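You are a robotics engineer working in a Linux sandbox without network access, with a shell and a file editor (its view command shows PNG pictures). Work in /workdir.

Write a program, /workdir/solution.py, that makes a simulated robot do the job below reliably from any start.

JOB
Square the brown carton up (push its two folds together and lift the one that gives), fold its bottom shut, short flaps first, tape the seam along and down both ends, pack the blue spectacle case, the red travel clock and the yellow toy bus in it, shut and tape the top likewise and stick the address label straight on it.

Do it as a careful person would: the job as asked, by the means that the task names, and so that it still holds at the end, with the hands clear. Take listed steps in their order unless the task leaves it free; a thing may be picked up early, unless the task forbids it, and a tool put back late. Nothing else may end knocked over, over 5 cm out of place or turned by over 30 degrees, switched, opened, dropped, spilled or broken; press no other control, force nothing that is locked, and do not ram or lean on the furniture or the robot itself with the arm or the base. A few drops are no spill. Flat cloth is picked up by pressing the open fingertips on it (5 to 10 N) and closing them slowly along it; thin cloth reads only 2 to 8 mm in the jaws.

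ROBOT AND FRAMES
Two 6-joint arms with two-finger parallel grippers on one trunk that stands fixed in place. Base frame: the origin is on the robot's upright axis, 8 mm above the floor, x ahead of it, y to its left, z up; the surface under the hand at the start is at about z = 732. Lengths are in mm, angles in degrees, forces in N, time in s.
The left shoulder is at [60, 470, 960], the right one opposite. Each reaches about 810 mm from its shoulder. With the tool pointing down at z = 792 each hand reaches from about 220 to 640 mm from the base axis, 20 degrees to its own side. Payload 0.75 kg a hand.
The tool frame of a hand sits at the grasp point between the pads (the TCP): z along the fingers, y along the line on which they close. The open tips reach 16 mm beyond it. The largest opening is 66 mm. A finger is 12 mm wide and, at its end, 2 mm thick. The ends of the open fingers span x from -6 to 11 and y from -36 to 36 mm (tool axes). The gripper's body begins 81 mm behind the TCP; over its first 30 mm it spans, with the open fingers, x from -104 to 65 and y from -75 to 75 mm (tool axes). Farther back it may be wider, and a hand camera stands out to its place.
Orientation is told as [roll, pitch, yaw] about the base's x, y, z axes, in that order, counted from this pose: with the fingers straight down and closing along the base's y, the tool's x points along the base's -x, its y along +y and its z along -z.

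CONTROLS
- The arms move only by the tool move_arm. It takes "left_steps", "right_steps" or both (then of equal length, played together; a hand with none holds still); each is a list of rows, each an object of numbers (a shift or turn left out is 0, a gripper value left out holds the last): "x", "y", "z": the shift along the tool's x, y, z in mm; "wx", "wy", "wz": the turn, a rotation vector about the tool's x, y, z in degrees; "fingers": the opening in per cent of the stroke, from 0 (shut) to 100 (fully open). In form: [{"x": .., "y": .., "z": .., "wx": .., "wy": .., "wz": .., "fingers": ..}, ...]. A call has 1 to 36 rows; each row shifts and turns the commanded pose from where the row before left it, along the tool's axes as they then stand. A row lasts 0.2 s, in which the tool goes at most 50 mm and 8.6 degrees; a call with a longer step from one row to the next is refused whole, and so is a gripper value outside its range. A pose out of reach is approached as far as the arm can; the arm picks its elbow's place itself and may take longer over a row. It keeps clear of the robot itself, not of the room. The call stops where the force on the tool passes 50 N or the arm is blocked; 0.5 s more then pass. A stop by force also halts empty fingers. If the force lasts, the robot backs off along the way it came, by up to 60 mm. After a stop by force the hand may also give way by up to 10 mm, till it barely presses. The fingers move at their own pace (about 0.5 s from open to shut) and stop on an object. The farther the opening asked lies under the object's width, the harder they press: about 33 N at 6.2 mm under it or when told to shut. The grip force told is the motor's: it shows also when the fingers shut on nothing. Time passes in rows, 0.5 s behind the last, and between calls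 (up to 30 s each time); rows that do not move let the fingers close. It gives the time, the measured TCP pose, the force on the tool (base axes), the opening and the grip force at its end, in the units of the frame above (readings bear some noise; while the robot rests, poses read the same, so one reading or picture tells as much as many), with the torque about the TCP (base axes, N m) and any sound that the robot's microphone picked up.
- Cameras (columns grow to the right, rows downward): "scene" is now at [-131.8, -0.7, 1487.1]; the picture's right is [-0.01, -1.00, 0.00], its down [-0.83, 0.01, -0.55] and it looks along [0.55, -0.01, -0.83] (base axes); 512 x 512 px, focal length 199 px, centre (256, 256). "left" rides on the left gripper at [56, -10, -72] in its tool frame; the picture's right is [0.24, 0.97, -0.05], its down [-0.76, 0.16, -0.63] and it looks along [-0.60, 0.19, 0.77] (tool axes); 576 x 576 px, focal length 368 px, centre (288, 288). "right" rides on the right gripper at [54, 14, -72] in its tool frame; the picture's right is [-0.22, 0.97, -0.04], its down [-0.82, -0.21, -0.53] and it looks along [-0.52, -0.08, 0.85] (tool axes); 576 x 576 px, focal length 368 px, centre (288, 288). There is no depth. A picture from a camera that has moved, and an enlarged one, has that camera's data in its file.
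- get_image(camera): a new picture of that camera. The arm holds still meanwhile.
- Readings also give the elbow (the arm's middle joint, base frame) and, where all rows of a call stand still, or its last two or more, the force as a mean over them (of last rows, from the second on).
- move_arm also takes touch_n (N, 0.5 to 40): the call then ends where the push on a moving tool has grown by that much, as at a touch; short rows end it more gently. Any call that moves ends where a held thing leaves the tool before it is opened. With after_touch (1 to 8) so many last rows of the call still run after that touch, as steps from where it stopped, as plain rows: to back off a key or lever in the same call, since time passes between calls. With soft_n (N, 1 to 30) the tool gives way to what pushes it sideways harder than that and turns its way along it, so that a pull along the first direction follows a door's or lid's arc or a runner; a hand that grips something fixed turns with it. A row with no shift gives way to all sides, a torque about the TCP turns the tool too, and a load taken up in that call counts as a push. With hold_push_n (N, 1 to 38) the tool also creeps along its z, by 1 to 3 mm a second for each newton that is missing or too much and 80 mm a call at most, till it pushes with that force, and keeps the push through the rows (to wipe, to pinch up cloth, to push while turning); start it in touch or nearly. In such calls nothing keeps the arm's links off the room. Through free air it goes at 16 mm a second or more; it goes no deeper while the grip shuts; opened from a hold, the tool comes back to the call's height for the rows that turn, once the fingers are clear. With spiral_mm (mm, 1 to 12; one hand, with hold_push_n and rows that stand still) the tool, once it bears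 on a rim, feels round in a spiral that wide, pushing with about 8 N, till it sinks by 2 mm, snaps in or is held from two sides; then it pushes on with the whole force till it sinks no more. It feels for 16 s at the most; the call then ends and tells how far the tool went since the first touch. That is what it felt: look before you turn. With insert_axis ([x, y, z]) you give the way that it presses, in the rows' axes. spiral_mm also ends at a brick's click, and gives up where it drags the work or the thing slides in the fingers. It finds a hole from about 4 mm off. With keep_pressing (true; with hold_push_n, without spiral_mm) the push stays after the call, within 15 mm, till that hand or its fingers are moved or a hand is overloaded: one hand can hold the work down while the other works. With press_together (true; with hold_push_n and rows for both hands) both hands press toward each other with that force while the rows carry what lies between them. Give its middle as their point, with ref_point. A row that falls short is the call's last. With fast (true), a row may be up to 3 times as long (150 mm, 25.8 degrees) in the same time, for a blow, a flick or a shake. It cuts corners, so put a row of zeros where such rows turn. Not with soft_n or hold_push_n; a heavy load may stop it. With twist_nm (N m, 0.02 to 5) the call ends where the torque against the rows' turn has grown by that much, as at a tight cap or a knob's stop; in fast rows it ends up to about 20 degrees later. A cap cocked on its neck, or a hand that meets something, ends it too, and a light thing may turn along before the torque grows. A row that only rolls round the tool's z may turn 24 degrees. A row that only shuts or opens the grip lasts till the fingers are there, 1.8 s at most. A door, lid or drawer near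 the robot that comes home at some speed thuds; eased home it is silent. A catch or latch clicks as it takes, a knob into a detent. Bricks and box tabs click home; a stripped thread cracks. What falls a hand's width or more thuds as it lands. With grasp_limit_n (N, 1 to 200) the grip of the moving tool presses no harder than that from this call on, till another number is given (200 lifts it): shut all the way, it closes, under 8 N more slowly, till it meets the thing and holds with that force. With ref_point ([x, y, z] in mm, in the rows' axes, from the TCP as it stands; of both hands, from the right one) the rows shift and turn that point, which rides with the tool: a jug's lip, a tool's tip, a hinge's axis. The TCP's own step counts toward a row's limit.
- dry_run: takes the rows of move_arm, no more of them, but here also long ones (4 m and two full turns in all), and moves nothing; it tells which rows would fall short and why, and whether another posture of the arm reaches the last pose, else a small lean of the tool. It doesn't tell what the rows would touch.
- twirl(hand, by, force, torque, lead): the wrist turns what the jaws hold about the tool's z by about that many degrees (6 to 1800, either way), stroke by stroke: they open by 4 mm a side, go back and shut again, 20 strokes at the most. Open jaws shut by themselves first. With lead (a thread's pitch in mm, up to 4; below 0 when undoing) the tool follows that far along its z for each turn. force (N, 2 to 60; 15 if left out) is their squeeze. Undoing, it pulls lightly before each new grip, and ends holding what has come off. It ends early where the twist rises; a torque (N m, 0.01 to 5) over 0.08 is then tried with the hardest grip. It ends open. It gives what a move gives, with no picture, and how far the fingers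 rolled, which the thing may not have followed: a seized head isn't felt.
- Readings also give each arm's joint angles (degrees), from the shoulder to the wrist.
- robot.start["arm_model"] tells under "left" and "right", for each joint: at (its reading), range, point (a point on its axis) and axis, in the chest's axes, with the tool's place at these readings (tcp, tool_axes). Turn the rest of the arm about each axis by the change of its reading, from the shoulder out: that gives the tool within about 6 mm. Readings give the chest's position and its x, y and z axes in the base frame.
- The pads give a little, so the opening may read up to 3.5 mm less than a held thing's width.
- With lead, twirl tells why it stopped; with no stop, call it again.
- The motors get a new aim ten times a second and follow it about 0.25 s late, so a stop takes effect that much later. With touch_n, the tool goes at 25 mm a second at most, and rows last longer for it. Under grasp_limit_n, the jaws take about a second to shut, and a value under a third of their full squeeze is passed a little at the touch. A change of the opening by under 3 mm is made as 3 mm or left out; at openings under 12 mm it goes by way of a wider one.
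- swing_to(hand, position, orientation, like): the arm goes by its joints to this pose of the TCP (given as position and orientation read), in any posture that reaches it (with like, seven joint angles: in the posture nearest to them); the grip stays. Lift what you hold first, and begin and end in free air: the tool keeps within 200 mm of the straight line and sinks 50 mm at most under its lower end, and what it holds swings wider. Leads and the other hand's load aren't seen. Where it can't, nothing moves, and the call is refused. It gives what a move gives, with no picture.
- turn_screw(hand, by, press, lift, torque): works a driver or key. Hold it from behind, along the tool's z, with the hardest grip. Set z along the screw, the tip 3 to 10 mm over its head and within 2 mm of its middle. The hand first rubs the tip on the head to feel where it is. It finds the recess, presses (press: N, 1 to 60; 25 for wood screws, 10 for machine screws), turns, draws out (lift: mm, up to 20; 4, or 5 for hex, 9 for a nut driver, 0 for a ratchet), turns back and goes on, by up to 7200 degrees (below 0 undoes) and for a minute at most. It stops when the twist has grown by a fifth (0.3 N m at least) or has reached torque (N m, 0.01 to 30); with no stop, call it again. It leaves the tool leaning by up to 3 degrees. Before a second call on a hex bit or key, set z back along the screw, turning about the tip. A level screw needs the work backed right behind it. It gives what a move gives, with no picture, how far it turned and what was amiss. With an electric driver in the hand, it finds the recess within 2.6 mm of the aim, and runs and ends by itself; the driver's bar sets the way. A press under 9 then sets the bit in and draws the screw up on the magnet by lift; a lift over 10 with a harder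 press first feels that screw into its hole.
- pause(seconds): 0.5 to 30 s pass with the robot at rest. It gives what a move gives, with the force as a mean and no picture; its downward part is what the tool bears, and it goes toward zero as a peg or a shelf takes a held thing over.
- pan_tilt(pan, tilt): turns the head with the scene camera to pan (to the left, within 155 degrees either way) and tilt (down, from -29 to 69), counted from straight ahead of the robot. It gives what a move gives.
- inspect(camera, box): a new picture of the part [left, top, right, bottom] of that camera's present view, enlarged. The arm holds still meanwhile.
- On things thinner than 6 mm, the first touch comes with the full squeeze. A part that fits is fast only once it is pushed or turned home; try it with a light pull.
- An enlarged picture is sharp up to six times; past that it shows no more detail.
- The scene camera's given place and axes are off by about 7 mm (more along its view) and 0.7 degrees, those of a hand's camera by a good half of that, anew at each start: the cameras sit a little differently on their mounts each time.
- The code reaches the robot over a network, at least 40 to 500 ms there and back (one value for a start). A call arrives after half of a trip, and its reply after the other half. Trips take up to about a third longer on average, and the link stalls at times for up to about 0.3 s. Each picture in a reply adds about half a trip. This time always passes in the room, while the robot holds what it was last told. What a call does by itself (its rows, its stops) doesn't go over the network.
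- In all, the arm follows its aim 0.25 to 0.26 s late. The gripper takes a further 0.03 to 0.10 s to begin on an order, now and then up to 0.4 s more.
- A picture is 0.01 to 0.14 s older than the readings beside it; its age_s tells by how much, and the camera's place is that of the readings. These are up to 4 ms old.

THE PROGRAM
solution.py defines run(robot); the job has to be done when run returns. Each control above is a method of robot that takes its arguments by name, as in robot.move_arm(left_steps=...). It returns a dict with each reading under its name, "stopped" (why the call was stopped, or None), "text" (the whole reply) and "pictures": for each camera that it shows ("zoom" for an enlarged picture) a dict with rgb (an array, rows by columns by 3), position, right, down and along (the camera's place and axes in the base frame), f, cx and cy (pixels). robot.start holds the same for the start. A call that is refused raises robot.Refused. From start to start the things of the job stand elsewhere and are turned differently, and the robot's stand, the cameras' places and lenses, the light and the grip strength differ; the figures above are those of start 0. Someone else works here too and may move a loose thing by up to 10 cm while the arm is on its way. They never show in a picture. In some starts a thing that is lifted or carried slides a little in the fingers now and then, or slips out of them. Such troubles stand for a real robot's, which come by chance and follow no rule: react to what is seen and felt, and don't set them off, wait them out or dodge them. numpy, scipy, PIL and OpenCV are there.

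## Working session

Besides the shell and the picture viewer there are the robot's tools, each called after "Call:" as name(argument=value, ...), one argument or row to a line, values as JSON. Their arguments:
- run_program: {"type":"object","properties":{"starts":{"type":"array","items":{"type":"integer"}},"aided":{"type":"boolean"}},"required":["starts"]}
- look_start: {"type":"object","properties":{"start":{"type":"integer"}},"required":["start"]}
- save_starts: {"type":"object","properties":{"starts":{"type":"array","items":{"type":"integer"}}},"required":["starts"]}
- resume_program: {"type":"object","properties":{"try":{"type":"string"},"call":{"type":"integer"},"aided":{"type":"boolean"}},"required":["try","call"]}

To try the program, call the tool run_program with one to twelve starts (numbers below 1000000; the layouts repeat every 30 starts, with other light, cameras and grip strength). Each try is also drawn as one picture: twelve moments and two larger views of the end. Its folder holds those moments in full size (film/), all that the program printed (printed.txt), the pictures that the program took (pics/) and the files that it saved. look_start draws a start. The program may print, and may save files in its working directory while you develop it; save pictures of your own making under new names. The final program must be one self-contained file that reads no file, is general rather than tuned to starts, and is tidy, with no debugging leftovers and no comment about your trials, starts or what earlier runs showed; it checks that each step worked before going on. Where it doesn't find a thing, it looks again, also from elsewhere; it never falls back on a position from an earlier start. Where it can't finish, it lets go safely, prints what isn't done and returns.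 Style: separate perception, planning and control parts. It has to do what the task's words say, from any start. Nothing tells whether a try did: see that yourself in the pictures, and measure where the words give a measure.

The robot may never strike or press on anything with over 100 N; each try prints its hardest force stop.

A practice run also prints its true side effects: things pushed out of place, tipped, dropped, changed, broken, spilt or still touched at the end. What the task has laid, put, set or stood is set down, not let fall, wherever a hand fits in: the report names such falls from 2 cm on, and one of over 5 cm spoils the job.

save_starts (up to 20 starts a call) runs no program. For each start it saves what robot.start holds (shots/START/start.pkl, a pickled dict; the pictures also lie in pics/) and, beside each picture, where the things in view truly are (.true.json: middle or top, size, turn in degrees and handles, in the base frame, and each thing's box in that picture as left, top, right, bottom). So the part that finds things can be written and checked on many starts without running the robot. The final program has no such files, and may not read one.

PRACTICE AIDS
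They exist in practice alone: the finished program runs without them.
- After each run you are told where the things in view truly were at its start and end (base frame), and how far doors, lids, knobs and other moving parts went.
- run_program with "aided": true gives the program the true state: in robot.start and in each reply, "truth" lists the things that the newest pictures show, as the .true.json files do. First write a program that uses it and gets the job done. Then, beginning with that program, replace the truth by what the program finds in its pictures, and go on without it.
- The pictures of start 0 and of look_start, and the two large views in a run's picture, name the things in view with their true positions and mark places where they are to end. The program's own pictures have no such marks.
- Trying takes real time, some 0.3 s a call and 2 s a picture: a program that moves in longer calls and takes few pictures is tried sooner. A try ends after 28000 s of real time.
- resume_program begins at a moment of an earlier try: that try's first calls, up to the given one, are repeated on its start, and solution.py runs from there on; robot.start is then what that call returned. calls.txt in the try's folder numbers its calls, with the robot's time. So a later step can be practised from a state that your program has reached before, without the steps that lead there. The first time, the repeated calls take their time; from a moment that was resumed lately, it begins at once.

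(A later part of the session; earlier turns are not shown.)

```bash
cd /workdir && cat src/a_geom.py src/b_robot.py
```

```text
"""Make up a flat carton, tape its bottom, pack three things, tape its top and label it.

The file has five parts: geometry, the robot's model, perception, planning and control.
The steps of the job come last. Lengths are in mm, angles in degrees, forces in N.
"""
import functools
import itertools
import re
from collections import namedtuple

import cv2
import numpy as np
from scipy.optimize import least_squares
from scipy.spatial.transform import Rotation

# ======================================================================================
# Geometry
# ======================================================================================

EX, EY, UP = np.eye(3)


def cos(angle):
    return np.cos(np.radians(angle))


def sin(angle):
    return np.sin(np.radians(angle))


def vec(*values):
    return np.array(values, float)


def norm(v):
    return float(np.linalg.norm(v))


def unit(v):
    return np.asarray(v, float) / norm(v)


def heading(v):
    return float(np.degrees(np.arctan2(v[1], v[0])))


def wrap(angle, period=360.0):
    return (angle + period / 2) % period - period / 2


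def rot_x(angle):
    c, s = cos(angle), sin(angle)
    return np.array([[1, 0, 0], [0, c, -s], [0, s, c]])


def rot_y(angle):
    c, s = cos(angle), sin(angle)
    return np.array([[c, 0, s], [0, 1, 0], [-s, 0, c]])


def rot_z(angle):
    c, s = cos(angle), sin(angle)
    return np.array([[c, -s, 0], [s, c, 0], [0, 0, 1]])


def from_rotvec(v):
    return cv2.Rodrigues(np.radians(np.asarray(v, float)))[0]


def to_rotvec(axes):
    return Rotation.from_matrix(axes).as_rotvec(degrees=True)


class Pose(namedtuple('Pose', 'p R')):
    """A frame: its origin, and its axes as the columns of a matrix."""

    def at(self, local):
        return np.asarray(local, float) @ self.R.T + self.p

    def local(self, points):
        return (np.asarray(points, float) - self.p) @ self.R

    def __matmul__(self, other):
        return Pose(self.at(other.p), self.R @ other.R)

    def inverse(self):
        return Pose(-self.p @ self.R, self.R.T)

    def shifted(self, shift):
        return Pose(self.p + shift, self.R)

    def toward(self, other, share):
        turn = to_rotvec(self.R.T @ other.R)
        return Pose(self.p + share * (other.p - self.p), self.R @ from_rotvec(share * turn))

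    def gap(self, other):
        """The distance and the angle to another pose."""
        return norm(other.p - self.p), norm(to_rotvec(self.R.T @ other.R))

    @property
    def yaw(self):
        return heading(self.R[:, 0])


def upright(x, y, z, yaw):
    return Pose(vec(x, y, z), rot_z(yaw))


def box_corners(low, high):
    return np.array(list(itertools.product(*zip(low, high))), float)


class Box(namedtuple('Box', 'pose low high')):
    """A block, given by two opposite corners in a frame."""

    def corners(self):
        return self.pose.at(box_corners(self.low, self.high))

    def distance(self, points):
        """How far each point is from the block; negative inside it."""
        local = self.pose.local(points)
        beyond = np.maximum(self.low - local, local - self.high)
        return np.linalg.norm(np.maximum(beyond, 0), axis=-1) + np.minimum(beyond.max(-1), 0)


class Blocks:
    """Several boxes, to be tested against many points at once."""

    def __init__(self, boxes):
        self.axes = np.array([box.pose.R for box in boxes])
        self.middles = np.array([box.pose.at((box.low + box.high) / 2) for box in boxes])[:, None]
        self.halves = np.array([(box.high - box.low) / 2 for box in boxes])[:, None]

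    def gaps(self, points):
        """For each box, how far the nearest point is from it; negative if one is inside."""
        beyond = np.abs((points - self.middles) @ self.axes) - self.halves
        return (np.sqrt((np.maximum(beyond, 0) ** 2).sum(2)) + np.minimum(beyond.max(2), 0)).min(1)

    def hide(self, eye, points):
        """Which points lie behind a box, seen from an eye."""
        origin, rays = (eye - self.middles) @ self.axes, (points - eye) @ self.axes + 1e-9
        inset = np.sign(rays) * (self.halves - 0.3)
        enter, leave = ((-inset - origin) / rays).max(2), ((inset - origin) / rays).min(2)
        return (enter < np.minimum(leave, 1)).any(0)


def standing_box(pose, length, width, height):
    return Box(pose, vec(-length / 2, -width / 2, 0), vec(length / 2, width / 2, height))


class Trouble(Exception):
    """A step of the job cannot be carried on."""


class Mishap(Trouble):
    """Something has been moved, missed or lost from the fingers, and the step can begin anew."""


# ======================================================================================
# The robot's model
# ======================================================================================

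SIDES = {'left': 1.0, 'right': -1.0}
OTHER = {'left': 'right', 'right': 'left'}
TOOL_DOWN = np.diag([-1.0, 1.0, -1.0])
UPPER_ARM, FOREARM, HAND, CRANK = 305.9, 300.0, 199.7, 11.31
TIP = vec(3.2, 0, 16)                               # the middle of the fingertips, in tool axes
WIDEST = 66.0
JOINT_RANGE = np.array([[-175, 175], [-104, 70], [2, 178], [-175, 175], [-105, 126], [-175, 175]], float)
STIFFNESS = vec(90, 330, 160, 62, 90, 20)           # of the joints, N m per radian
SAG = vec(0, 0.135, 0.135, 0.8, 0.5, 0)             # degrees per N m of the arm's own weight
FRICTION = vec(0.28, 0, 0, 0.15, 0.13, 0.28)        # degrees by which a joint trails ...
LOAD_FRICTION = vec(0, 0.085, 0.11, 0, 0, 0)        # ... and the same per N m of weight
ROBOT_PLATE = Box(upright(0, 0, 0, 0), vec(-300, -700, 800), vec(172, 700, 835))
HAND_BLOCKS = [((-22, -75, -113), (15, 75, -81)),   # in tool axes: rail, motor, bracket, camera
               ((-46, -30, -185), (25, 30, -105)),
               ((-125, -26, -160), (-40, 26, -91)),
               ((15, -18, -95), (65, 18, -66))]


def tool_axes(facing, lean, roll=0.0):
    """Tool axes with the fingers leaning from straight down toward a compass direction.

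    With no roll the jaws close across that direction and the hand's bracket is on top."""
    return rot_z(facing) @ rot_y(-lean) @ TOOL_DOWN @ rot_z(roll)


def tip_pose(tip, axes):
    """The tool's pose that brings the middle of the fingertips to a point."""
    return Pose(np.asarray(tip, float) - axes @ TIP, axes)


def finger_hull(width, side, length):
    """The corners of one finger's last `length` mm, in tool axes."""
    corners = []
    for back in (0.0, length):
        for x in (-1.7 - 0.39 * back, 8.2 + 0.23 * back):
            for y in (0.1 * back, 1.7 + 0.41 * back):
                corners.append((x, side * (width / 2 + y), TIP[2] - back))
    return np.array(corners)


def hand_solids(tool, width):
    """The convex pieces of a hand, each as its corners."""
    pieces = [finger_hull(width, side, 62) for side in (1, -1)]
    pieces += [box_corners((-26, side * width / 2, -81), (22, side * (width / 2 + 27), -46)) for side in (1, -1)]
    return [tool.at(piece) for piece in pieces + [box_corners(*block) for block in HAND_BLOCKS]]


def hand_boxes(tool):
    fingers = ((-22, -55, -81), (20, 55, TIP[2]))
    return [Box(tool, vec(*low), vec(*high)) for low, high in HAND_BLOCKS + [fingers]]


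def edge_points(corners, spacing=22):
    """Points along the twelve edges of a solid whose corners are ordered as a box's."""
    points = [corners]
    for a, b in itertools.combinations(range(8), 2):
        if a ^ b in (1, 2, 4):
            points.append(np.linspace(corners[a], corners[b], int(norm(corners[b] - corners[a]) / spacing) + 2)[1:-1])
    return np.vstack(points)


@functools.lru_cache(maxsize=None)
def hand_points(width):
    """Points all over a hand, in tool axes."""
    return np.vstack([edge_points(piece) for piece in hand_solids(upright(0, 0, 0, 0), width)])


def link_box(start, end, radius):
    along = unit(end - start)
    axes = rot_z(heading(along)) @ rot_y(heading((along[2], norm(along[:2]))))
    return Box(Pose(start, axes), vec(-radius, -radius, -radius), vec(radius, radius, norm(end - start) + 0.6 * radius))


class Load(namedtuple('Load', 'boxes weight centre contact')):
    """What a hand carries, in tool axes, and the point with which it pushes on things."""

    @classmethod
    def held_by(cls, tool, boxes, weight, contact=None):
        boxes = [box._replace(pose=tool.inverse() @ box.pose) for box in boxes]
        return cls(boxes, weight, boxes[0].corners().mean(0), TIP if contact is None else tool.local(contact))

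    def placed(self, tool):
        return [box._replace(pose=tool @ box.pose) for box in self.boxes]


NO_LOAD = Load([], 0.0, TIP, TIP)
NO_PUSH = np.zeros(3)
# Where a hand is to go (None: it stays), its opening (None: as it is) and the force that it is to exert there.
Goal = namedtuple('Goal', 'pose width push', defaults=(None, None, NO_PUSH))


def as_goals(way):
    return [Goal(step) if isinstance(step, Pose) else step for step in (way if isinstance(way, list) else [way])]


class Kinematics:
    """One arm: waist, shoulder, elbow and a three-joint wrist."""

    def __init__(self, side):
        self.side = side
        self.sense = -SIDES[side]
        self.shoulder = vec(60, 470 * SIDES[side], 960)

    def chain(self, q):
        """The tool's pose, and for each joint a point on its axis and the axis."""
        s = self.sense
        waist = rot_z(s * q[0])
        elbow = self.shoulder + waist @ rot_y(q[1] + CRANK)[:, 2] * UPPER_ARM
        forearm = waist @ rot_y(q[1] + q[2]) @ rot_z(s * q[3])
        wrist = elbow + forearm[:, 2] * FOREARM
        tool = forearm @ rot_y(q[4]) @ rot_z(s * q[5])
        points = np.array([self.shoulder, self.shoulder, elbow, wrist, wrist, wrist])
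        axes = np.array([s * UP, waist[:, 1], waist[:, 1], s * forearm[:, 2], forearm[:, 1], s * tool[:, 2]])
        return Pose(wrist + tool[:, 2] * HAND, tool), points, axes

    def forward(self, q):
        return self.chain(q)[0]

    def links(self, q):
        """Boxes round the upper arm and the forearm."""
        joints = self.chain(q)[1]
        return [link_box(joints[0], joints[2], 55), link_box(joints[2], joints[3], 36)]

    def inverse(self, pose, near=None):
        """Joint angles for a pose; the elbow comes out straight where it is out of reach."""
        s = self.sense
        w = pose.p - pose.R[:, 2] * HAND - self.shoulder
        d = np.clip(norm(w), 30, UPPER_ARM + FOREARM - 1e-3)
        waist, lean = heading(w), heading((w[2], np.hypot(w[0], w[1])))
        upper = lean - np.degrees(np.arccos((UPPER_ARM ** 2 + d * d - FOREARM ** 2) / (2 * UPPER_ARM * d)))
        fore = lean + np.degrees(np.arccos((FOREARM ** 2 + d * d - UPPER_ARM ** 2) / (2 * FOREARM * d)))
        m = (rot_z(waist) @ rot_y(fore)).T @ pose.R
        q = vec(s * waist, upper - CRANK, fore - upper + CRANK, s * heading(m[:2, 2]),
                np.degrees(np.arccos(np.clip(m[2, 2], -1, 1))), s * heading((-m[2, 0], m[2, 1])))
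        flipped = vec(*q[:3], wrap(q[3] + 180), -q[4], wrap(q[5] + 180))
        if near is not None and np.abs(flipped - near).sum() < np.abs(q - near).sum():
            return flipped
        return q

    @staticmethod
    def margin(q):
        """The degrees left to a joint's end, a straight elbow or a straight wrist."""
        to_ends = np.minimum(q - JOINT_RANGE[:, 0], JOINT_RANGE[:, 1] - q).min()
        return float(min(to_ends, q[2] - CRANK - 12, abs(q[4]) - 8))

    def lead(self, q, moving, push, load):
        """How far the command must lie beyond the angles q for the soft joints to get there.

        `moving` is each joint's sense of motion, `push` the force that the hand is to exert."""
        tool, points, axes = self.chain(q)

        def torque(point, force):
            return np.einsum('ij,ij->i', np.cross(point - points, force), axes) / 1000

        own = (torque(points[2], 11.8 * UP) * vec(1, 1, 0, 0, 0, 0) + torque(points[3], 6.9 * UP)
               + torque(tool.at((-10, 0, 80 - HAND)), 7.8 * UP))
        added = torque(tool.at(load.centre), load.weight * UP) + torque(tool.at(load.contact), push)
        friction = (FRICTION + LOAD_FRICTION * np.abs(own + added)) * moving
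        return SAG * own + friction + np.degrees(added / STIFFNESS)
```

```bash
cd /workdir && cat src/c_picture.py src/d_match.py
```

```text
# ======================================================================================
# Perception: pictures and calibration
# ======================================================================================

class Picture:
    """An image with its camera: x to the right, y down, z along the view."""

    def __init__(self, rgb, camera, focal, centre):
        self.rgb, self.camera, self.focal, self.centre = rgb, camera, focal, centre
        self.hidden = None

    @classmethod
    def from_reply(cls, data):
        axes = Rotation.from_matrix(np.column_stack([data['right'], data['down'], data['along']]))
        camera = Pose(np.asarray(data['position'], float), axes.as_matrix())
        return cls(np.ascontiguousarray(data['rgb']), camera, data['f'], vec(data['cx'], data['cy']) - 0.5)

    def corrected(self, error):
        camera = Pose(self.camera.p + error[:3], from_rotvec(error[3:6]) @ self.camera.R)
        return Picture(self.rgb, camera, self.focal, self.centre)

    def project(self, points):
        local = self.camera.local(points)
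        return self.centre + self.focal * local[..., :2] / np.maximum(local[..., 2:], 1.0)

    def on_level(self, pixels, height):
        """Where the rays through pixels meet a level plane."""
        flat = (np.asarray(pixels, float) - self.centre) / self.focal
        rays = np.concatenate([flat, np.ones_like(flat[..., :1])], -1) @ self.camera.R.T
        return self.camera.p + rays * (height - self.camera.p[2]) / rays[..., 2:]

    def scale(self, point):
        """Pixels per mm at a point."""
        return self.focal / self.camera.local(point)[2]

    def holds(self, pixels, border=2):
        limit = vec(*self.rgb.shape[1::-1]) - 1 - border
        return np.all((pixels >= border) & (pixels <= limit), -1)

    def cover(self, solids, grow=0):
        """The mask of what convex solids, each given by its corners, cover in the picture."""
        mask = np.zeros(self.rgb.shape[:2], np.uint8)
        for corners in solids:
            pixels = np.clip(self.project(corners), -1e4, 1e4)
            cv2.fillConvexPoly(mask, cv2.convexHull(np.round(pixels * 8).astype(np.int32)), 1, shift=3)
        return grown(mask, grow)


def grown(mask, pixels):
    """A mask widened, or for a negative number narrowed, by some pixels."""
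    size = 2 * int(round(abs(pixels))) + 1
    change = cv2.dilate if pixels > 0 else cv2.erode
    return change(mask.astype(np.uint8), cv2.getStructuringElement(cv2.MORPH_ELLIPSE, (size, size))) > 0


def sample(image, pixels):
    """An image's values at fractional pixels."""
    flat = np.asarray(pixels, np.float32).reshape(-1, 2)
    padded = np.resize(flat, (len(flat) // 4096 + 1, min(len(flat) + 1, 4096), 2))
    values = cv2.remap(np.asarray(image, np.float32), padded, None, cv2.INTER_LINEAR, borderMode=cv2.BORDER_REPLICATE)
    return values.reshape(-1, *image.shape[2:])[:len(flat)].reshape(np.shape(pixels)[:-1] + image.shape[2:])


def grid(*ranges):
    return np.stack(np.meshgrid(*ranges, indexing='ij'), -1).reshape(-1, len(ranges))


def steps(reach, step):
    """Values from -reach to reach."""
    count = int(round(reach / step))
    return np.arange(-count, count + 1) * float(step)


def finger_outline(picture, tool, width):
    """Points (tool axes) on the free outline of the fingertips, with their outward normals in the picture."""
    points, normals = [], []
    body = [tool.at(box_corners(*block)) for block in HAND_BLOCKS[:3]]
    for side in (1, -1):
        hull = finger_hull(width, side, 28)
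        pixels = picture.project(tool.at(hull))
        order = cv2.convexHull(pixels.astype(np.float32), returnPoints=False).ravel()
        others = picture.cover(body + [tool.at(finger_hull(width, -side, 65))], 2)
        for a, b in zip(order, np.roll(order, -1)):
            along = pixels[b] - pixels[a]
            if max(hull[a, 2], hull[b, 2]) < TIP[2] or norm(along) < 3:
                continue
            normal = unit((along[1], -along[0]))
            normal *= np.sign(normal @ (pixels[a] - pixels.mean(0)))
            for share in np.linspace(0, 1, int(norm(along) / 2) + 2)[1:-1]:
                pixel = pixels[a] + share * along
                if picture.holds(pixel, 20) and not sample(others, pixel + normal):
                    points.append(hull[a] + share * (hull[b] - hull[a]))
                    normals.append(normal)
    return np.array(points), np.array(normals)


def find_fingers(picture, tool, width, reach=28):
    """Match the outline of the dark fingers; gives its points, their pixels and normals, or None."""
    points, normals = finger_outline(picture, tool, width)
    if len(points) < 20:
        return None
    bright = cv2.GaussianBlur(picture.rgb.max(2).astype(np.float32), (0, 0), 0.7)
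    level = np.log(bright + 12)
    pixels = picture.project(tool.at(points))
    span = steps(reach * picture.scale(tool.p), 1)
    shifts = grid(span, span)
    moved = pixels + shifts[:, None]
    score = np.clip(sample(level, moved + 1.5 * normals) - sample(level, moved - 1.5 * normals), -0.4, 0.4).mean(1)
    if score.max() < 0.27:
        return None
    pixels = moved[score.argmax()]
    profile = sample(bright, pixels[:, None] + normals[:, None] * steps(2.5, 0.5)[:, None])
    inside, outside = profile[:, :3].mean(1), profile[:, -3:].mean(1)
    clear = outside > 1.5 * inside + 10
    dark_share = ((outside - profile.mean(1))[clear] / (outside - inside)[clear]).clip(0, 1)
    pixels = pixels[clear] + normals[clear] * (5.5 * (dark_share - 0.5))[:, None]
    return (points[clear], pixels, normals[clear]) if clear.sum() >= 14 else None


class Calibration:
    """The errors of the scene camera's mounting and of the joints' zeros, and the table's height.

    They are fitted to the fingertips as seen in pictures and to touches on the table."""

    SPREAD = np.concatenate([[7, 7, 7, 0.7, 0.7, 0.7], [1, 0.7, 0.7, 2, 2, 2] * 2])

    def __init__(self):
        self.errors = np.zeros(18)
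        self.table = 738.0      # a rough guess till the first touch
        self.sightings, self.touches = [], []

    @property
    def camera(self):
        return self.errors[:6]

    def joints(self, side, errors=None):
        errors = self.errors if errors is None else errors
        return errors[6:12] if side == 'left' else errors[12:18]

    def see_fingers(self, picture, side, q, width):
        tool = Kinematics(side).forward(q + self.joints(side))
        found = find_fingers(picture.corrected(self.camera), tool, width)
        if found is not None:
            self.sightings.append((Picture(None, picture.camera, picture.focal, picture.centre), side, q, *found))
        return found is not None

    def _tip_heights(self, errors):
        heights = []
        for side, q in self.touches:
            tool = Kinematics(side).forward(q + self.joints(side, errors))
            heights.append(tool.at(np.vstack([finger_hull(0, s, 20) for s in (1, -1)]))[:, 2].min())
        return np.array(heights)

    def _misfit(self, errors):
        parts = [errors / self.SPREAD * 0.5]
        for picture, side, q, points, pixels, normals in self.sightings:
            tool = Kinematics(side).forward(q + self.joints(side, errors))
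            off = ((picture.corrected(errors).project(tool.at(points)) - pixels) * normals).sum(1)
            parts.append(off / picture.scale(tool.p) * np.sqrt(8 / len(off)))
        if self.touches:
            heights = self._tip_heights(errors)
            parts.append(heights - heights.mean())
        return np.concatenate(parts)

    def solve(self):
        self.errors = least_squares(self._misfit, self.errors, loss='soft_l1', f_scale=0.7, x_scale=self.SPREAD).x
        if self.touches:
            self.table = float(np.median(self._tip_heights(self.errors)))


# ======================================================================================
# Perception: matching drawn edges to a picture
# ======================================================================================

class Lines(namedtuple('Lines', 'points along')):
    """Short pieces of edges in space: their middles, and their directions times their lengths."""

    @classmethod
    def between(cls, starts, ends, spacing):
        starts, spans = np.asarray(starts, float), np.asarray(ends, float) - starts
        counts = np.maximum(np.round(np.linalg.norm(spans, axis=1) / spacing), 1).astype(int)
        edge = np.repeat(np.arange(len(counts)), counts)
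        index = np.arange(len(edge)) - np.repeat(np.cumsum(counts) - counts, counts)
        along = spans[edge] / counts[edge, None]
        return cls(starts[edge] + (index[:, None] + 0.5) * along, along)

    @classmethod
    def joined(cls, parts):
        return cls(*map(np.vstack, zip(*parts)))

    def where(self, keep):
        return Lines(self.points[keep], self.along[keep])


def silhouettes(picture, solids, spacing):
    """The outlines of convex solids, of which each hides those after it."""
    parts, nearer = [], []
    for corners in solids:
        pixels = picture.project(corners)
        order = cv2.convexHull(pixels.astype(np.float32), returnPoints=False).ravel()
        lines = Lines.between(corners[order], corners[np.roll(order, -1)], spacing)
        for ring in nearer:
            side, offset = np.roll(ring, -1, 0) - ring, picture.project(lines.points)[:, None] - ring
            cross = side[:, 0] * offset[..., 1] - side[:, 1] * offset[..., 0]
            lines = lines.where((cross > 0).any(1) & (cross < 0).any(1))
        parts.append(lines)
        nearer.append(pixels[order])
    return Lines.joined(parts)


class Edges:
    """How well a picture shows an edge, for each pixel and each of eight directions, at three blurs."""

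    BLURS = (5.0, 2.2, 0.8)     # mm
    CHANCE = 0.2                # what plain surfaces score

    def __init__(self, picture, near):
        self.picture, self.scale = picture, picture.scale(near)
        level = np.log(cv2.GaussianBlur(picture.rgb.astype(np.float32), (0, 0), 0.9) + 30)
        grey = level.mean(2, keepdims=True)
        level = grey + 1.6 * (level - grey)
        gx, gy = (cv2.Scharr(level, -1, *order) / 32 for order in ((1, 0), (0, 1)))
        xx, xy, yy = (gx * gx).mean(2), (gx * gy).mean(2), (gy * gy).mean(2)
        change = [np.sqrt(np.maximum(cos(a) ** 2 * xx + sin(2 * a) * xy + sin(a) ** 2 * yy, 0))
                  for a in np.arange(8) * 22.5]
        across = [np.maximum(change[(k + 4) % 8] - change[k], 0).astype(np.float32) for k in range(8)]
        self.strength = [value / (value + 0.03) for value in across]
        self.unseen = np.zeros(grey.shape[:2], bool)
        self.unseen[[0, -1]] = self.unseen[:, [0, -1]] = True
        self._maps = {}
        self.ignore(picture.hidden)

    def ignore(self, mask):
        self.unseen |= mask
        self._maps.clear()

    def _map(self, level):
        if level not in self._maps:
            blur = max(self.BLURS[level] * self.scale, 0.5)
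            disc = cv2.getStructuringElement(cv2.MORPH_ELLIPSE, (2 * int(0.8 * blur) + 1,) * 2)
            maps = []
            for value in self.strength:
                value = cv2.GaussianBlur(np.where(self.unseen, np.float32(0), value), (0, 0), min(blur, 1.0))
                value = cv2.GaussianBlur(cv2.dilate(value, disc), (0, 0), 0.7 * blur) if level < 2 else value
                maps.append(np.where(self.unseen, np.float32(0), value - self.CHANCE))
            self._maps[level] = np.vstack(maps)
        return self._maps[level]

    def read(self, lines, level, shifts=None):
        """Each piece's score (for each shift in space, if any are given) and its length as seen, in mm."""
        pixels = self.picture.project(lines.points)
        along = self.picture.project(lines.points + lines.along) - pixels
        direction = np.round(np.arctan2(along[:, 1], along[:, 0]) * 8 / np.pi) % 8
        if shifts is not None:
            pixels = self.picture.project(lines.points + shifts[:, None])
        rows, columns = self.unseen.shape
        pixels = np.clip(pixels, 0, (columns - 1, rows - 1))
        pixels[..., 1] += rows * direction
        return sample(self._map(level), pixels), np.linalg.norm(along, axis=1) / self.scale

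    def total(self, lines, level, shifts=None):
        values, lengths = self.read(lines, level, shifts)
        return values @ lengths

    def mean(self, lines, level, shifts=None):
        values, lengths = self.read(lines, level, shifts)
        return values @ lengths / max(lengths.sum(), 1.0)

    def quality(self, lines):
        """The mean score of the pieces that are in view, and their length."""
        pixels = self.picture.project(lines.points)
        values, lengths = self.read(lines.where(sample(self.unseen, pixels) < 0.5), 1)
        return float(values @ lengths / max(lengths.sum(), 1.0)), float(lengths.sum())


def climb(score, start, strides, levels=(0, 1, 2)):
    """Raise score(values, level) by ever shorter strides, on ever sharper edges."""
    values = np.array(start, float)
    for level in levels:
        best = score(values, level)
        for share in ((1.0, 0.5), (0.5, 0.25), (0.25, 0.1))[level]:
            for _ in range(8):
                before = best
                for move in np.diag(share * np.asarray(strides, float))[np.nonzero(strides)]:
                    for trial in (values + move, values - move):
                        value = score(trial, level)
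                        if value > best:
                            best, values = value, trial
                            break
                if best == before:
                    break
    return values, best


def distinct(found, apart, count):
    """The best few of some (score, *values) that differ from each other."""
    chosen = []
    for _, *values in sorted(found, reverse=True):
        if len(chosen) < count and all(np.abs(np.subtract(values, other)).max() > apart for other in chosen):
            chosen.append(values)
    return chosen


class Colours:
    """Soft masks of red, blue, warm, pale and dark, judged against the surroundings of a point."""

    def __init__(self, picture, near):
        level = np.log(cv2.GaussianBlur(picture.rgb.astype(np.float32), (0, 0), 1.0) + 12)
        red, warm = level[..., 0] - level[..., 1], level[..., 0] - level[..., 2]
        bright = level.max(2)
        brightest = cv2.dilate(bright, np.ones((int(44 * picture.scale(near)) | 1,) * 2, np.uint8))
        table = picture.cover([area(near + (50, 0, 0), 150, 150, 150)])
        self.red = np.clip((red - np.median(red[table]) - 0.15) / 0.35, 0, 1)
        self.blue = np.clip((-warm - 0.05) / 0.3, 0, 1)
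        self.dark = np.clip((brightest - bright - 0.2) / 0.4, 0, 1)
        self.warm = np.clip(warm / 0.2, 0, 1) * (1 - self.dark)
        self.pale = np.clip(2 - 2.5 * np.abs(warm) / max(np.median(warm[table]), 0.5), 0, 1) * (1 - self.dark)
```

```bash
cd /workdir && cat src/e_things.py src/f_carton.py src/g_scene.py
```

```text
# ======================================================================================
# Perception: the rigid things on the table
# ======================================================================================

def rounded_block(low, high, radius):
    octant = np.array([unit(v) for v in itertools.product((0, 1), repeat=3) if any(v)])
    signs = box_corners((-1, -1, -1), (1, 1, 1))
    inner = box_corners(np.add(low, radius), np.subtract(high, radius))
    return (inner[:, None] + radius * signs[:, None] * octant).reshape(-1, 3)


def drum(x, y, radius, *heights):
    turn = np.arange(0, 360, 15)
    return np.vstack([np.column_stack([x + radius * cos(turn), y + radius * sin(turn), 0 * turn + z]) for z in heights])


class Kind:
    """What a thing looks like: convex solids in its own frame (origin on the table), and coloured spots."""

    def __init__(self, name, solids, spots, yaws, least, varies=False):
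        self.name, self.solids, self.yaws, self.least, self.varies = name, solids, yaws, least, varies
        self.spots = {colour: np.array(points, float) for colour, points in spots.items()}
        self.low, self.high = np.vstack(solids).min(0) * (1, 1, 0), np.vstack(solids).max(0)
        self.spacing = float(np.clip(norm(self.high - self.low) / 22, 5, 30))


CASE = Kind('spectacle case', [rounded_block((-76, -27.4, 0), (76, 27.4, 36), 14)],
            {'blue': grid((-55, -20, 20, 55), (-14, 14), (34,))}, np.arange(-90, 90, 10), 0.75, varies=True)
CLOCK = Kind('travel clock', [drum(0, 0, 23.5, 26), rounded_block((-27.3, -27.3, 0), (27.3, 27.3, 26), 5)],
             {'pale': drum(0, 0, 14, 26)[::4], 'red': grid((-23, 23), (-23, 23), (24,))},
             np.arange(-45, 45, 15), 0.7, varies=True)
BUS = Kind('toy bus', [drum(x, 9, 9, 17, 21) @ rot_x(90).T for x in (-30, 30)]
           + [rounded_block((-50, -18.5, 6), (50, 18.5, 40), 4)],
           {'dark': grid((-33, -27, 27, 33), (-20,), (9,)), 'warm': grid((-35, 0, 35), (-9, 9), (40,))},
           np.arange(-180, 180, 10), 0.8, varies=True)
ROLLER = vec(293, -30, 31)
ROLLER_RADIUS = 13.0
GUN_GRIP = vec(105, 0, 29)
GUN_FRAME = box_corners((120, -45, 0), (300, 10, 58))
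GUN = Kind('tape gun', [drum(184, 29, 38, 56), drum(184, 29, 53.5, 6, 55), drum(*ROLLER[:2], 12.5, 56),
                        rounded_block((0, -13, 11), (127, 13, 47), 6)],
           {'red': [(x, 0, 40) for x in (20, 60, 100)] + drum(184, 29, 25, 56)[::5].tolist()},
           np.arange(-90, 91, 6), 0.75)
LABEL_LENGTH, LABEL_WIDTH, FEEDER_HEIGHT = 114.0, 76.0, 75.0
LABEL = Kind('address label', [grid((-57, 57), (-38, 38), (FEEDER_HEIGHT,))],
             {'pale': grid((-50, -10, 15, 50), (-32, 32), (FEEDER_HEIGHT,)),
              'dark': grid((0, 40, 66), (-47, 47), (FEEDER_HEIGHT,))}, np.arange(-80, 81, 8), 0.9)
LEAFLET = Kind('leaflet', [np.array([(x, y, z) for x, z in ((0, 3), (124, 265)) for y in (-210, 210)], float)],
               {'pale': [(124 * t, y, 265 * t) for t in (0.1, 0.35, 0.6) for y in (-190, 0, 190)]},
               np.arange(-40, 41, 4), 0.7)
TABLE = Kind('table', [grid((-350, 350), (-625, 625), (0,))], {}, np.arange(-24, 25, 1), 0.08)


class Thing(namedtuple('Thing', 'kind pose stretch score')):
    """A thing as found: where it lies, and how much longer, wider and higher it is than its kind."""

    def solids(self):
        return [self.pose.at(solid * self.stretch) for solid in self.kind.solids]

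    def lines(self, picture):
        return silhouettes(picture, self.solids(), self.kind.spacing)

    @property
    def size(self):
        return (self.kind.high - self.kind.low) * self.stretch

    @property
    def box(self):
        return Box(self.pose, self.kind.low * self.stretch, self.kind.high * self.stretch)

    def boxes(self):
        if self.kind is not GUN:
            return [self.box]
        return [Box(self.pose, solid.min(0) * (1, 1, 0), solid.max(0)) for solid in GUN.solids[1:] + [GUN_FRAME]]

    @property
    def middle(self):
        return self.box.corners().mean(0)


class Finder:
    """Looks for things in one picture."""

    def __init__(self, picture, near):
        self.picture, self.near = picture, near
        self.edges, self.colours = Edges(picture, near), Colours(picture, near)

    def ignore(self, solids):
        self.edges.ignore(self.picture.cover(solids, 2))

    def tint(self, thing, shifts=np.zeros((1, 3))):
        shares = []
        for colour, spots in thing.kind.spots.items():
            pixels = self.picture.project(thing.pose.at(spots * thing.stretch) + shifts[:, None])
            seen = sample(self.edges.unseen, pixels) < 0.5
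            values = sample(getattr(self.colours, colour), pixels) * seen
            shares.append(values.sum(-1) / np.maximum(seen.sum(-1), 0.6 * len(spots)))
        return np.prod(shares, 0) ** (1 / len(shares)) if shares else np.zeros(len(shifts))

    def score(self, thing, level):
        return float(self.edges.mean(thing.lines(self.picture), level) + 0.7 * self.tint(thing)[0])

    def candidates(self, kind, places, count):
        """The likeliest (x, y, yaw) for a thing whose middle lies at one of some places."""
        found = []
        for yaw in kind.yaws:
            origin = places.mean(0) - rot_z(yaw) @ ((kind.low + kind.high) / 2 * (1, 1, 0))
            thing, shifts = Thing(kind, upright(*origin, yaw), np.ones(3), 0), places - places.mean(0)
            tint = self.tint(thing, shifts)
            shifts, tint = shifts[tint >= 0.6 * tint.max()], tint[tint >= 0.6 * tint.max()]
            scores = self.edges.mean(thing.lines(self.picture), 0, shifts) + 0.7 * tint
            found += [(scores[k], *(origin + shifts[k])[:2], yaw) for k in np.argsort(-scores)[:6]]
        return distinct(found, 15, count)

    def find(self, kind, places, count=3):
        """The best match for a kind of thing about some places on a level, or None."""
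        def build(v, score=0.0):
            return Thing(kind, upright(v[0], v[1], places[0, 2], v[2]), vec(v[3], v[3], v[4]), score)

        def judge(v, level):
            return self.score(build(v), level) - 3 * ((v[3] - 1) ** 2 + (v[4] - 1) ** 2)

        turn = 0.5 * (kind.yaws[1] - kind.yaws[0])
        strides = (4, 4, turn, 0.05 * kind.varies, 0.08 * kind.varies)
        fits = [climb(judge, (*start, 1, 1), strides) for start in self.candidates(kind, places, count)]
        values, score = max(fits, key=lambda fit: fit[1])
        return build(values, score) if score >= kind.least else None


def area(middle, reach_x, reach_y, step):
    return grid(steps(reach_x, step), steps(reach_y, step), (0,)) + middle


# ======================================================================================
# Perception: the carton
# ======================================================================================

LENGTH, WIDTH, DEPTH, FLAP, BOARD = 210.0, 140.0, 101.0, 70.0, 3.5
FRONT, RIGHT, BACK, LEFT = range(4)
HALF_WALLS = [vec(LENGTH / 2, 0, DEPTH / 2), vec(WIDTH / 2, 0, DEPTH / 2 - BOARD)] * 2
FLAT = 2.0      # the angle at the folds of a flat carton


class Carton(namedtuple('Carton', 'base lying corner flaps under')):
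    """The carton's place and shape.

    `base` is on the table with x along the long walls, from left to right: under the left fold while
    the carton lies, else under its middle. `corner` is the angle between the front and the left wall.
    `flaps` tells how far inward each flap at the free end is bent, `under` the same for the other end."""

    @classmethod
    def flat(cls, base):
        return cls(base, True, FLAT, np.zeros(4), 0.0)

    @classmethod
    def standing(cls, base, under, flaps=0.0):
        return cls(base, False, 90.0, np.zeros(4) + flaps, under)

    @property
    def across(self):
        return vec(cos(self.corner), sin(self.corner), 0)

    @property
    def tube(self):
        """The frame in the middle of the walls: y toward the back wall, z toward the free end."""
        if self.lying:
            fold = self.base @ Pose(BOARD * UP, rot_x(90))
            return Pose(fold.at(LENGTH / 2 * EX + WIDTH / 2 * self.across), fold.R)
        return self.base.shifted((DEPTH / 2 + (BOARD if self.under else FLAP)) * UP)

    @property
    def rim(self):
        """The frame between the hinges of the long flaps at the free end."""
        return self.tube @ upright(0, 0, DEPTH / 2, 0)

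    def wall(self, k):
        """The frame in the middle of a wall's inner face: y inward, z toward the free end."""
        is_long = k in (FRONT, BACK)
        wall = upright(*(-WIDTH / 2 * self.across), 0) if is_long else upright(LENGTH / 2, 0, 0, self.corner)
        return self.tube @ upright(0, 0, 0, 180 * (k in (BACK, LEFT))) @ wall

    def hinge(self, k):
        return self.wall(k) @ upright(0, 0, HALF_WALLS[k][2], 0)

    def panels(self):
        """For each wall: itself, its free flap and its other flap."""
        panels = []
        for k, (angle, half) in enumerate(zip(self.flaps, HALF_WALLS)):
            wall, side = self.wall(k), half[0] - 3
            panels += [Box(wall, -half - BOARD * EY, half),
                       Box(wall @ Pose(half * UP, rot_x(-angle)), vec(-side, -BOARD, 0), vec(side, 0, FLAP)),
                       Box(wall @ Pose(-half * UP, rot_x(self.under)), vec(-side, -BOARD, -FLAP), vec(side, 0, 0))]
        return panels

    def solids(self):
        return [panel.corners() for panel in self.panels()]

    @property
    def box(self):
        corners = self.base.local(np.vstack(self.solids()))
        return Box(self.base, corners.min(0), corners.max(0))

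    @property
    def middle(self):
        return self.tube.p

    def outline(self):
        """Points along the edges of the board."""
        return self.base.at(carton_outline(self.lying, round(self.corner), tuple(np.round(self.flaps)), self.under))

    def lines(self, picture, spacing=14):
        """The edges of the board that the camera can see."""
        sides, top, bottom = [(0, 1), (2, 3), (4, 5), (6, 7)], [(1, 5), (3, 7)], [(0, 4), (2, 6)]
        panels = self.panels()
        pairs = itertools.cycle((sides[:3] + top + bottom, sides + top, sides + bottom))
        ends = np.vstack([panel.corners()[np.array(pair)] for panel, pair in zip(panels, pairs)])
        lines = Lines.between(ends[:, 0], ends[:, 1], spacing)
        return lines.where(~Blocks(panels).hide(picture.camera.p, lines.points))

    def changed(self, values):
        """The carton shifted in x and y, turned, sheared and with its flaps bent by so much."""
        base = Pose(self.base.p + (*values[:2], 0), rot_z(values[2]) @ self.base.R)
        return self._replace(base=base, corner=self.corner + values[3], flaps=self.flaps + values[4:])


@functools.lru_cache(maxsize=None)
def carton_outline(*shape):
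    points = np.vstack([edge_points(solid, 40) for solid in Carton(upright(0, 0, 0, 0), *shape).solids()])
    return points[np.unique(np.round(points / 12), axis=0, return_index=True)[1]]


def match_carton(edges, guess, reach, turn, shear, bend):
    """The carton that best matches a picture, within so much of a guess."""
    def judge(values, level):
        return edges.total(guess.changed(values).lines(edges.picture), level)

    shifts, found = area(np.zeros(3), reach, reach, 7), []
    for yaw, corner in grid(steps(turn, 4), steps(shear, 5)):
        lines = guess.changed(vec(0, 0, yaw, corner, 0, 0, 0, 0)).lines(edges.picture, 28)
        scores = edges.total(lines, 0, shifts)
        found += [(scores[k], *shifts[k, :2], yaw, corner) for k in np.argsort(-scores)[:3]]
    fits = []
    for start in distinct(found, 11, 3):
        values = vec(*start, 0, 0, 0, 0)
        for move in np.eye(8)[4:]:
            values = max(values + np.outer(steps(bend, 5), move), key=lambda trial: judge(trial, 0))
        fits.append(climb(judge, values, (4, 4, 2, 3 * (shear > 0), *[4 * (bend > 0)] * 4)))
    return guess.changed(max(fits, key=lambda fit: fit[1])[0])


# ======================================================================================
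# Perception: the whole scene
# ======================================================================================

ITEMS = (CASE, BUS, CLOCK)


class Scene:
    """Where everything was last seen. `view(point, reach)` takes a picture."""

    def __init__(self, calibration, view):
        self.calibration, self.view = calibration, view
        self.things, self.carton, self.feeder = {}, None, None
        self.taken = set()

    @property
    def table(self):
        return self.calibration.table

    def edge_distance(self, points):
        """How far inside the table's edges each point lies."""
        return (TABLE.high - np.abs(self.things[TABLE].pose.local(points)))[..., :2].min(-1)

    def places(self, middle, reach, step):
        places = area(vec(*middle[:2], self.table), reach, reach, step)
        return places[self.edge_distance(places) > 10]

    def fixtures(self):
        """Boxes round all that has to stay where it is, but for the gun."""
        leaflet = self.things[LEAFLET].pose
        board = Box(leaflet @ Pose(np.zeros(3), rot_y(25)), vec(-3, -213, -60), vec(150, 213, 296))
        label = Box(self.feeder.pose, vec(-58, -38, FEEDER_HEIGHT - 8), vec(0, 38, FEEDER_HEIGHT))
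        return [board, self.feeder, label, ROBOT_PLATE]

    def boxes(self, but=()):
        loose = [self.things[kind] for kind in (GUN, *ITEMS) if kind not in self.taken and kind not in but]
        return self.fixtures() + [box for thing in loose for box in thing.boxes()]

    def top(self, lowered=0.0):
        return Box(upright(0, 0, self.table - lowered, 0), vec(-2e3, -2e3, -500), vec(2e3, 2e3, 0))

    def survey(self):
        """Find everything on the table; gives the name of the first thing that is not found, or None."""
        def spot(x, y):
            return vec(x, y, self.table)

        def find(finder, kind, places):
            self.things[kind] = thing = finder.find(kind, places)
            if thing and kind is LABEL:
                self.feeder = Box(thing.pose, vec(-36, -60, 0), vec(86, 60, FEEDER_HEIGHT))
            if thing and kind is not TABLE:
                for each in (whole, left, right):
                    each.ignore(thing.solids() + [self.feeder.corners()] if kind is LABEL else thing.solids())
            return thing

        whole, left, right = (Finder(self.view(point, reach), point) for point, reach in
                              ((spot(450, -200), 780), (spot(420, 100), 380), (spot(420, -420), 460)))
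        if not find(whole, LEAFLET, area(spot(660, -320), 200, 340, 8)):
            return LEAFLET.name
        if not find(whole, TABLE, area(spot(580, -220), 130, 200, 8)):
            return TABLE.name
        for finder, kind in ((left, LABEL), (left, CASE), (left, CLOCK), (left, BUS), (right, GUN)):
            if not find(finder, kind, self.places(finder.near, 400, 6)):
                return kind.name
        self.carton = match_carton(right.edges, Carton.flat(upright(*spot(380, -120), -90)), 250, 60, 0, 0)
        return None if right.edges.quality(self.carton.lines(right.picture))[0] > 0.15 else 'carton'

    def look_for(self, kind, reach=130):
        """Find a thing again within some mm of where it was."""
        old = self.things[kind]
        finder = Finder(self.view(old.middle, reach + 0.4 * old.size[0]), old.middle)
        finder.ignore(self.carton.solids())
        thing = finder.find(kind, self.places(old.middle, reach, 5))
        if thing:
            alike = {CLOCK: 90, CASE: 180, BUS: 180}.get(kind, 360)
            yaw = old.pose.yaw + wrap(thing.pose.yaw - old.pose.yaw, alike)
            self.things[kind] = thing = thing._replace(pose=upright(*thing.pose.p, yaw))
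        return thing

    def look_at_gun(self, guess):
        """The pose of the gun in the hand, where it can turn about the jaws and slide between them."""
        def build(v):
            turned = guess @ Pose(GUN_GRIP + v[:3], from_rotvec(v[3:])) @ upright(*-GUN_GRIP, 0)
            return Thing(GUN, turned, np.ones(3), 0)

        def judge(v, level):
            return finder.score(build(v), level) - ((v / (60, 30, 60, 25, 400, 25)) ** 2).sum()

        middle = guess.at((200, 0, 30))
        finder = Finder(self.view(middle, 230), middle)
        start = max((vec(0, 0, 0, 0, turn, 0) for turn in steps(48, 2)), key=lambda v: judge(v, 0))
        values, score = climb(judge, start, (4, 3, 4, 3, 3, 2))
        log('gun', f1(values), round(score, 2), finder.edges.quality(build(values).lines(finder.picture)))
        return build(values).pose if score > 0.5 else None

    def look_at_carton(self, guess, reach=42, turn=16, shear=10, bend=0):
        """Find the carton near a guess, else farther from it."""
        picture = self.view(guess.middle, 270)
        edges = Edges(picture, guess.middle)
        for wider in (1, 3):
            carton = match_carton(edges, guess, wider * reach, wider * turn, shear, bend)
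            quality, length = edges.quality(carton.lines(picture))
            if quality > 0.24 and length > 600:
                self.carton = carton
                return carton
        return None
```

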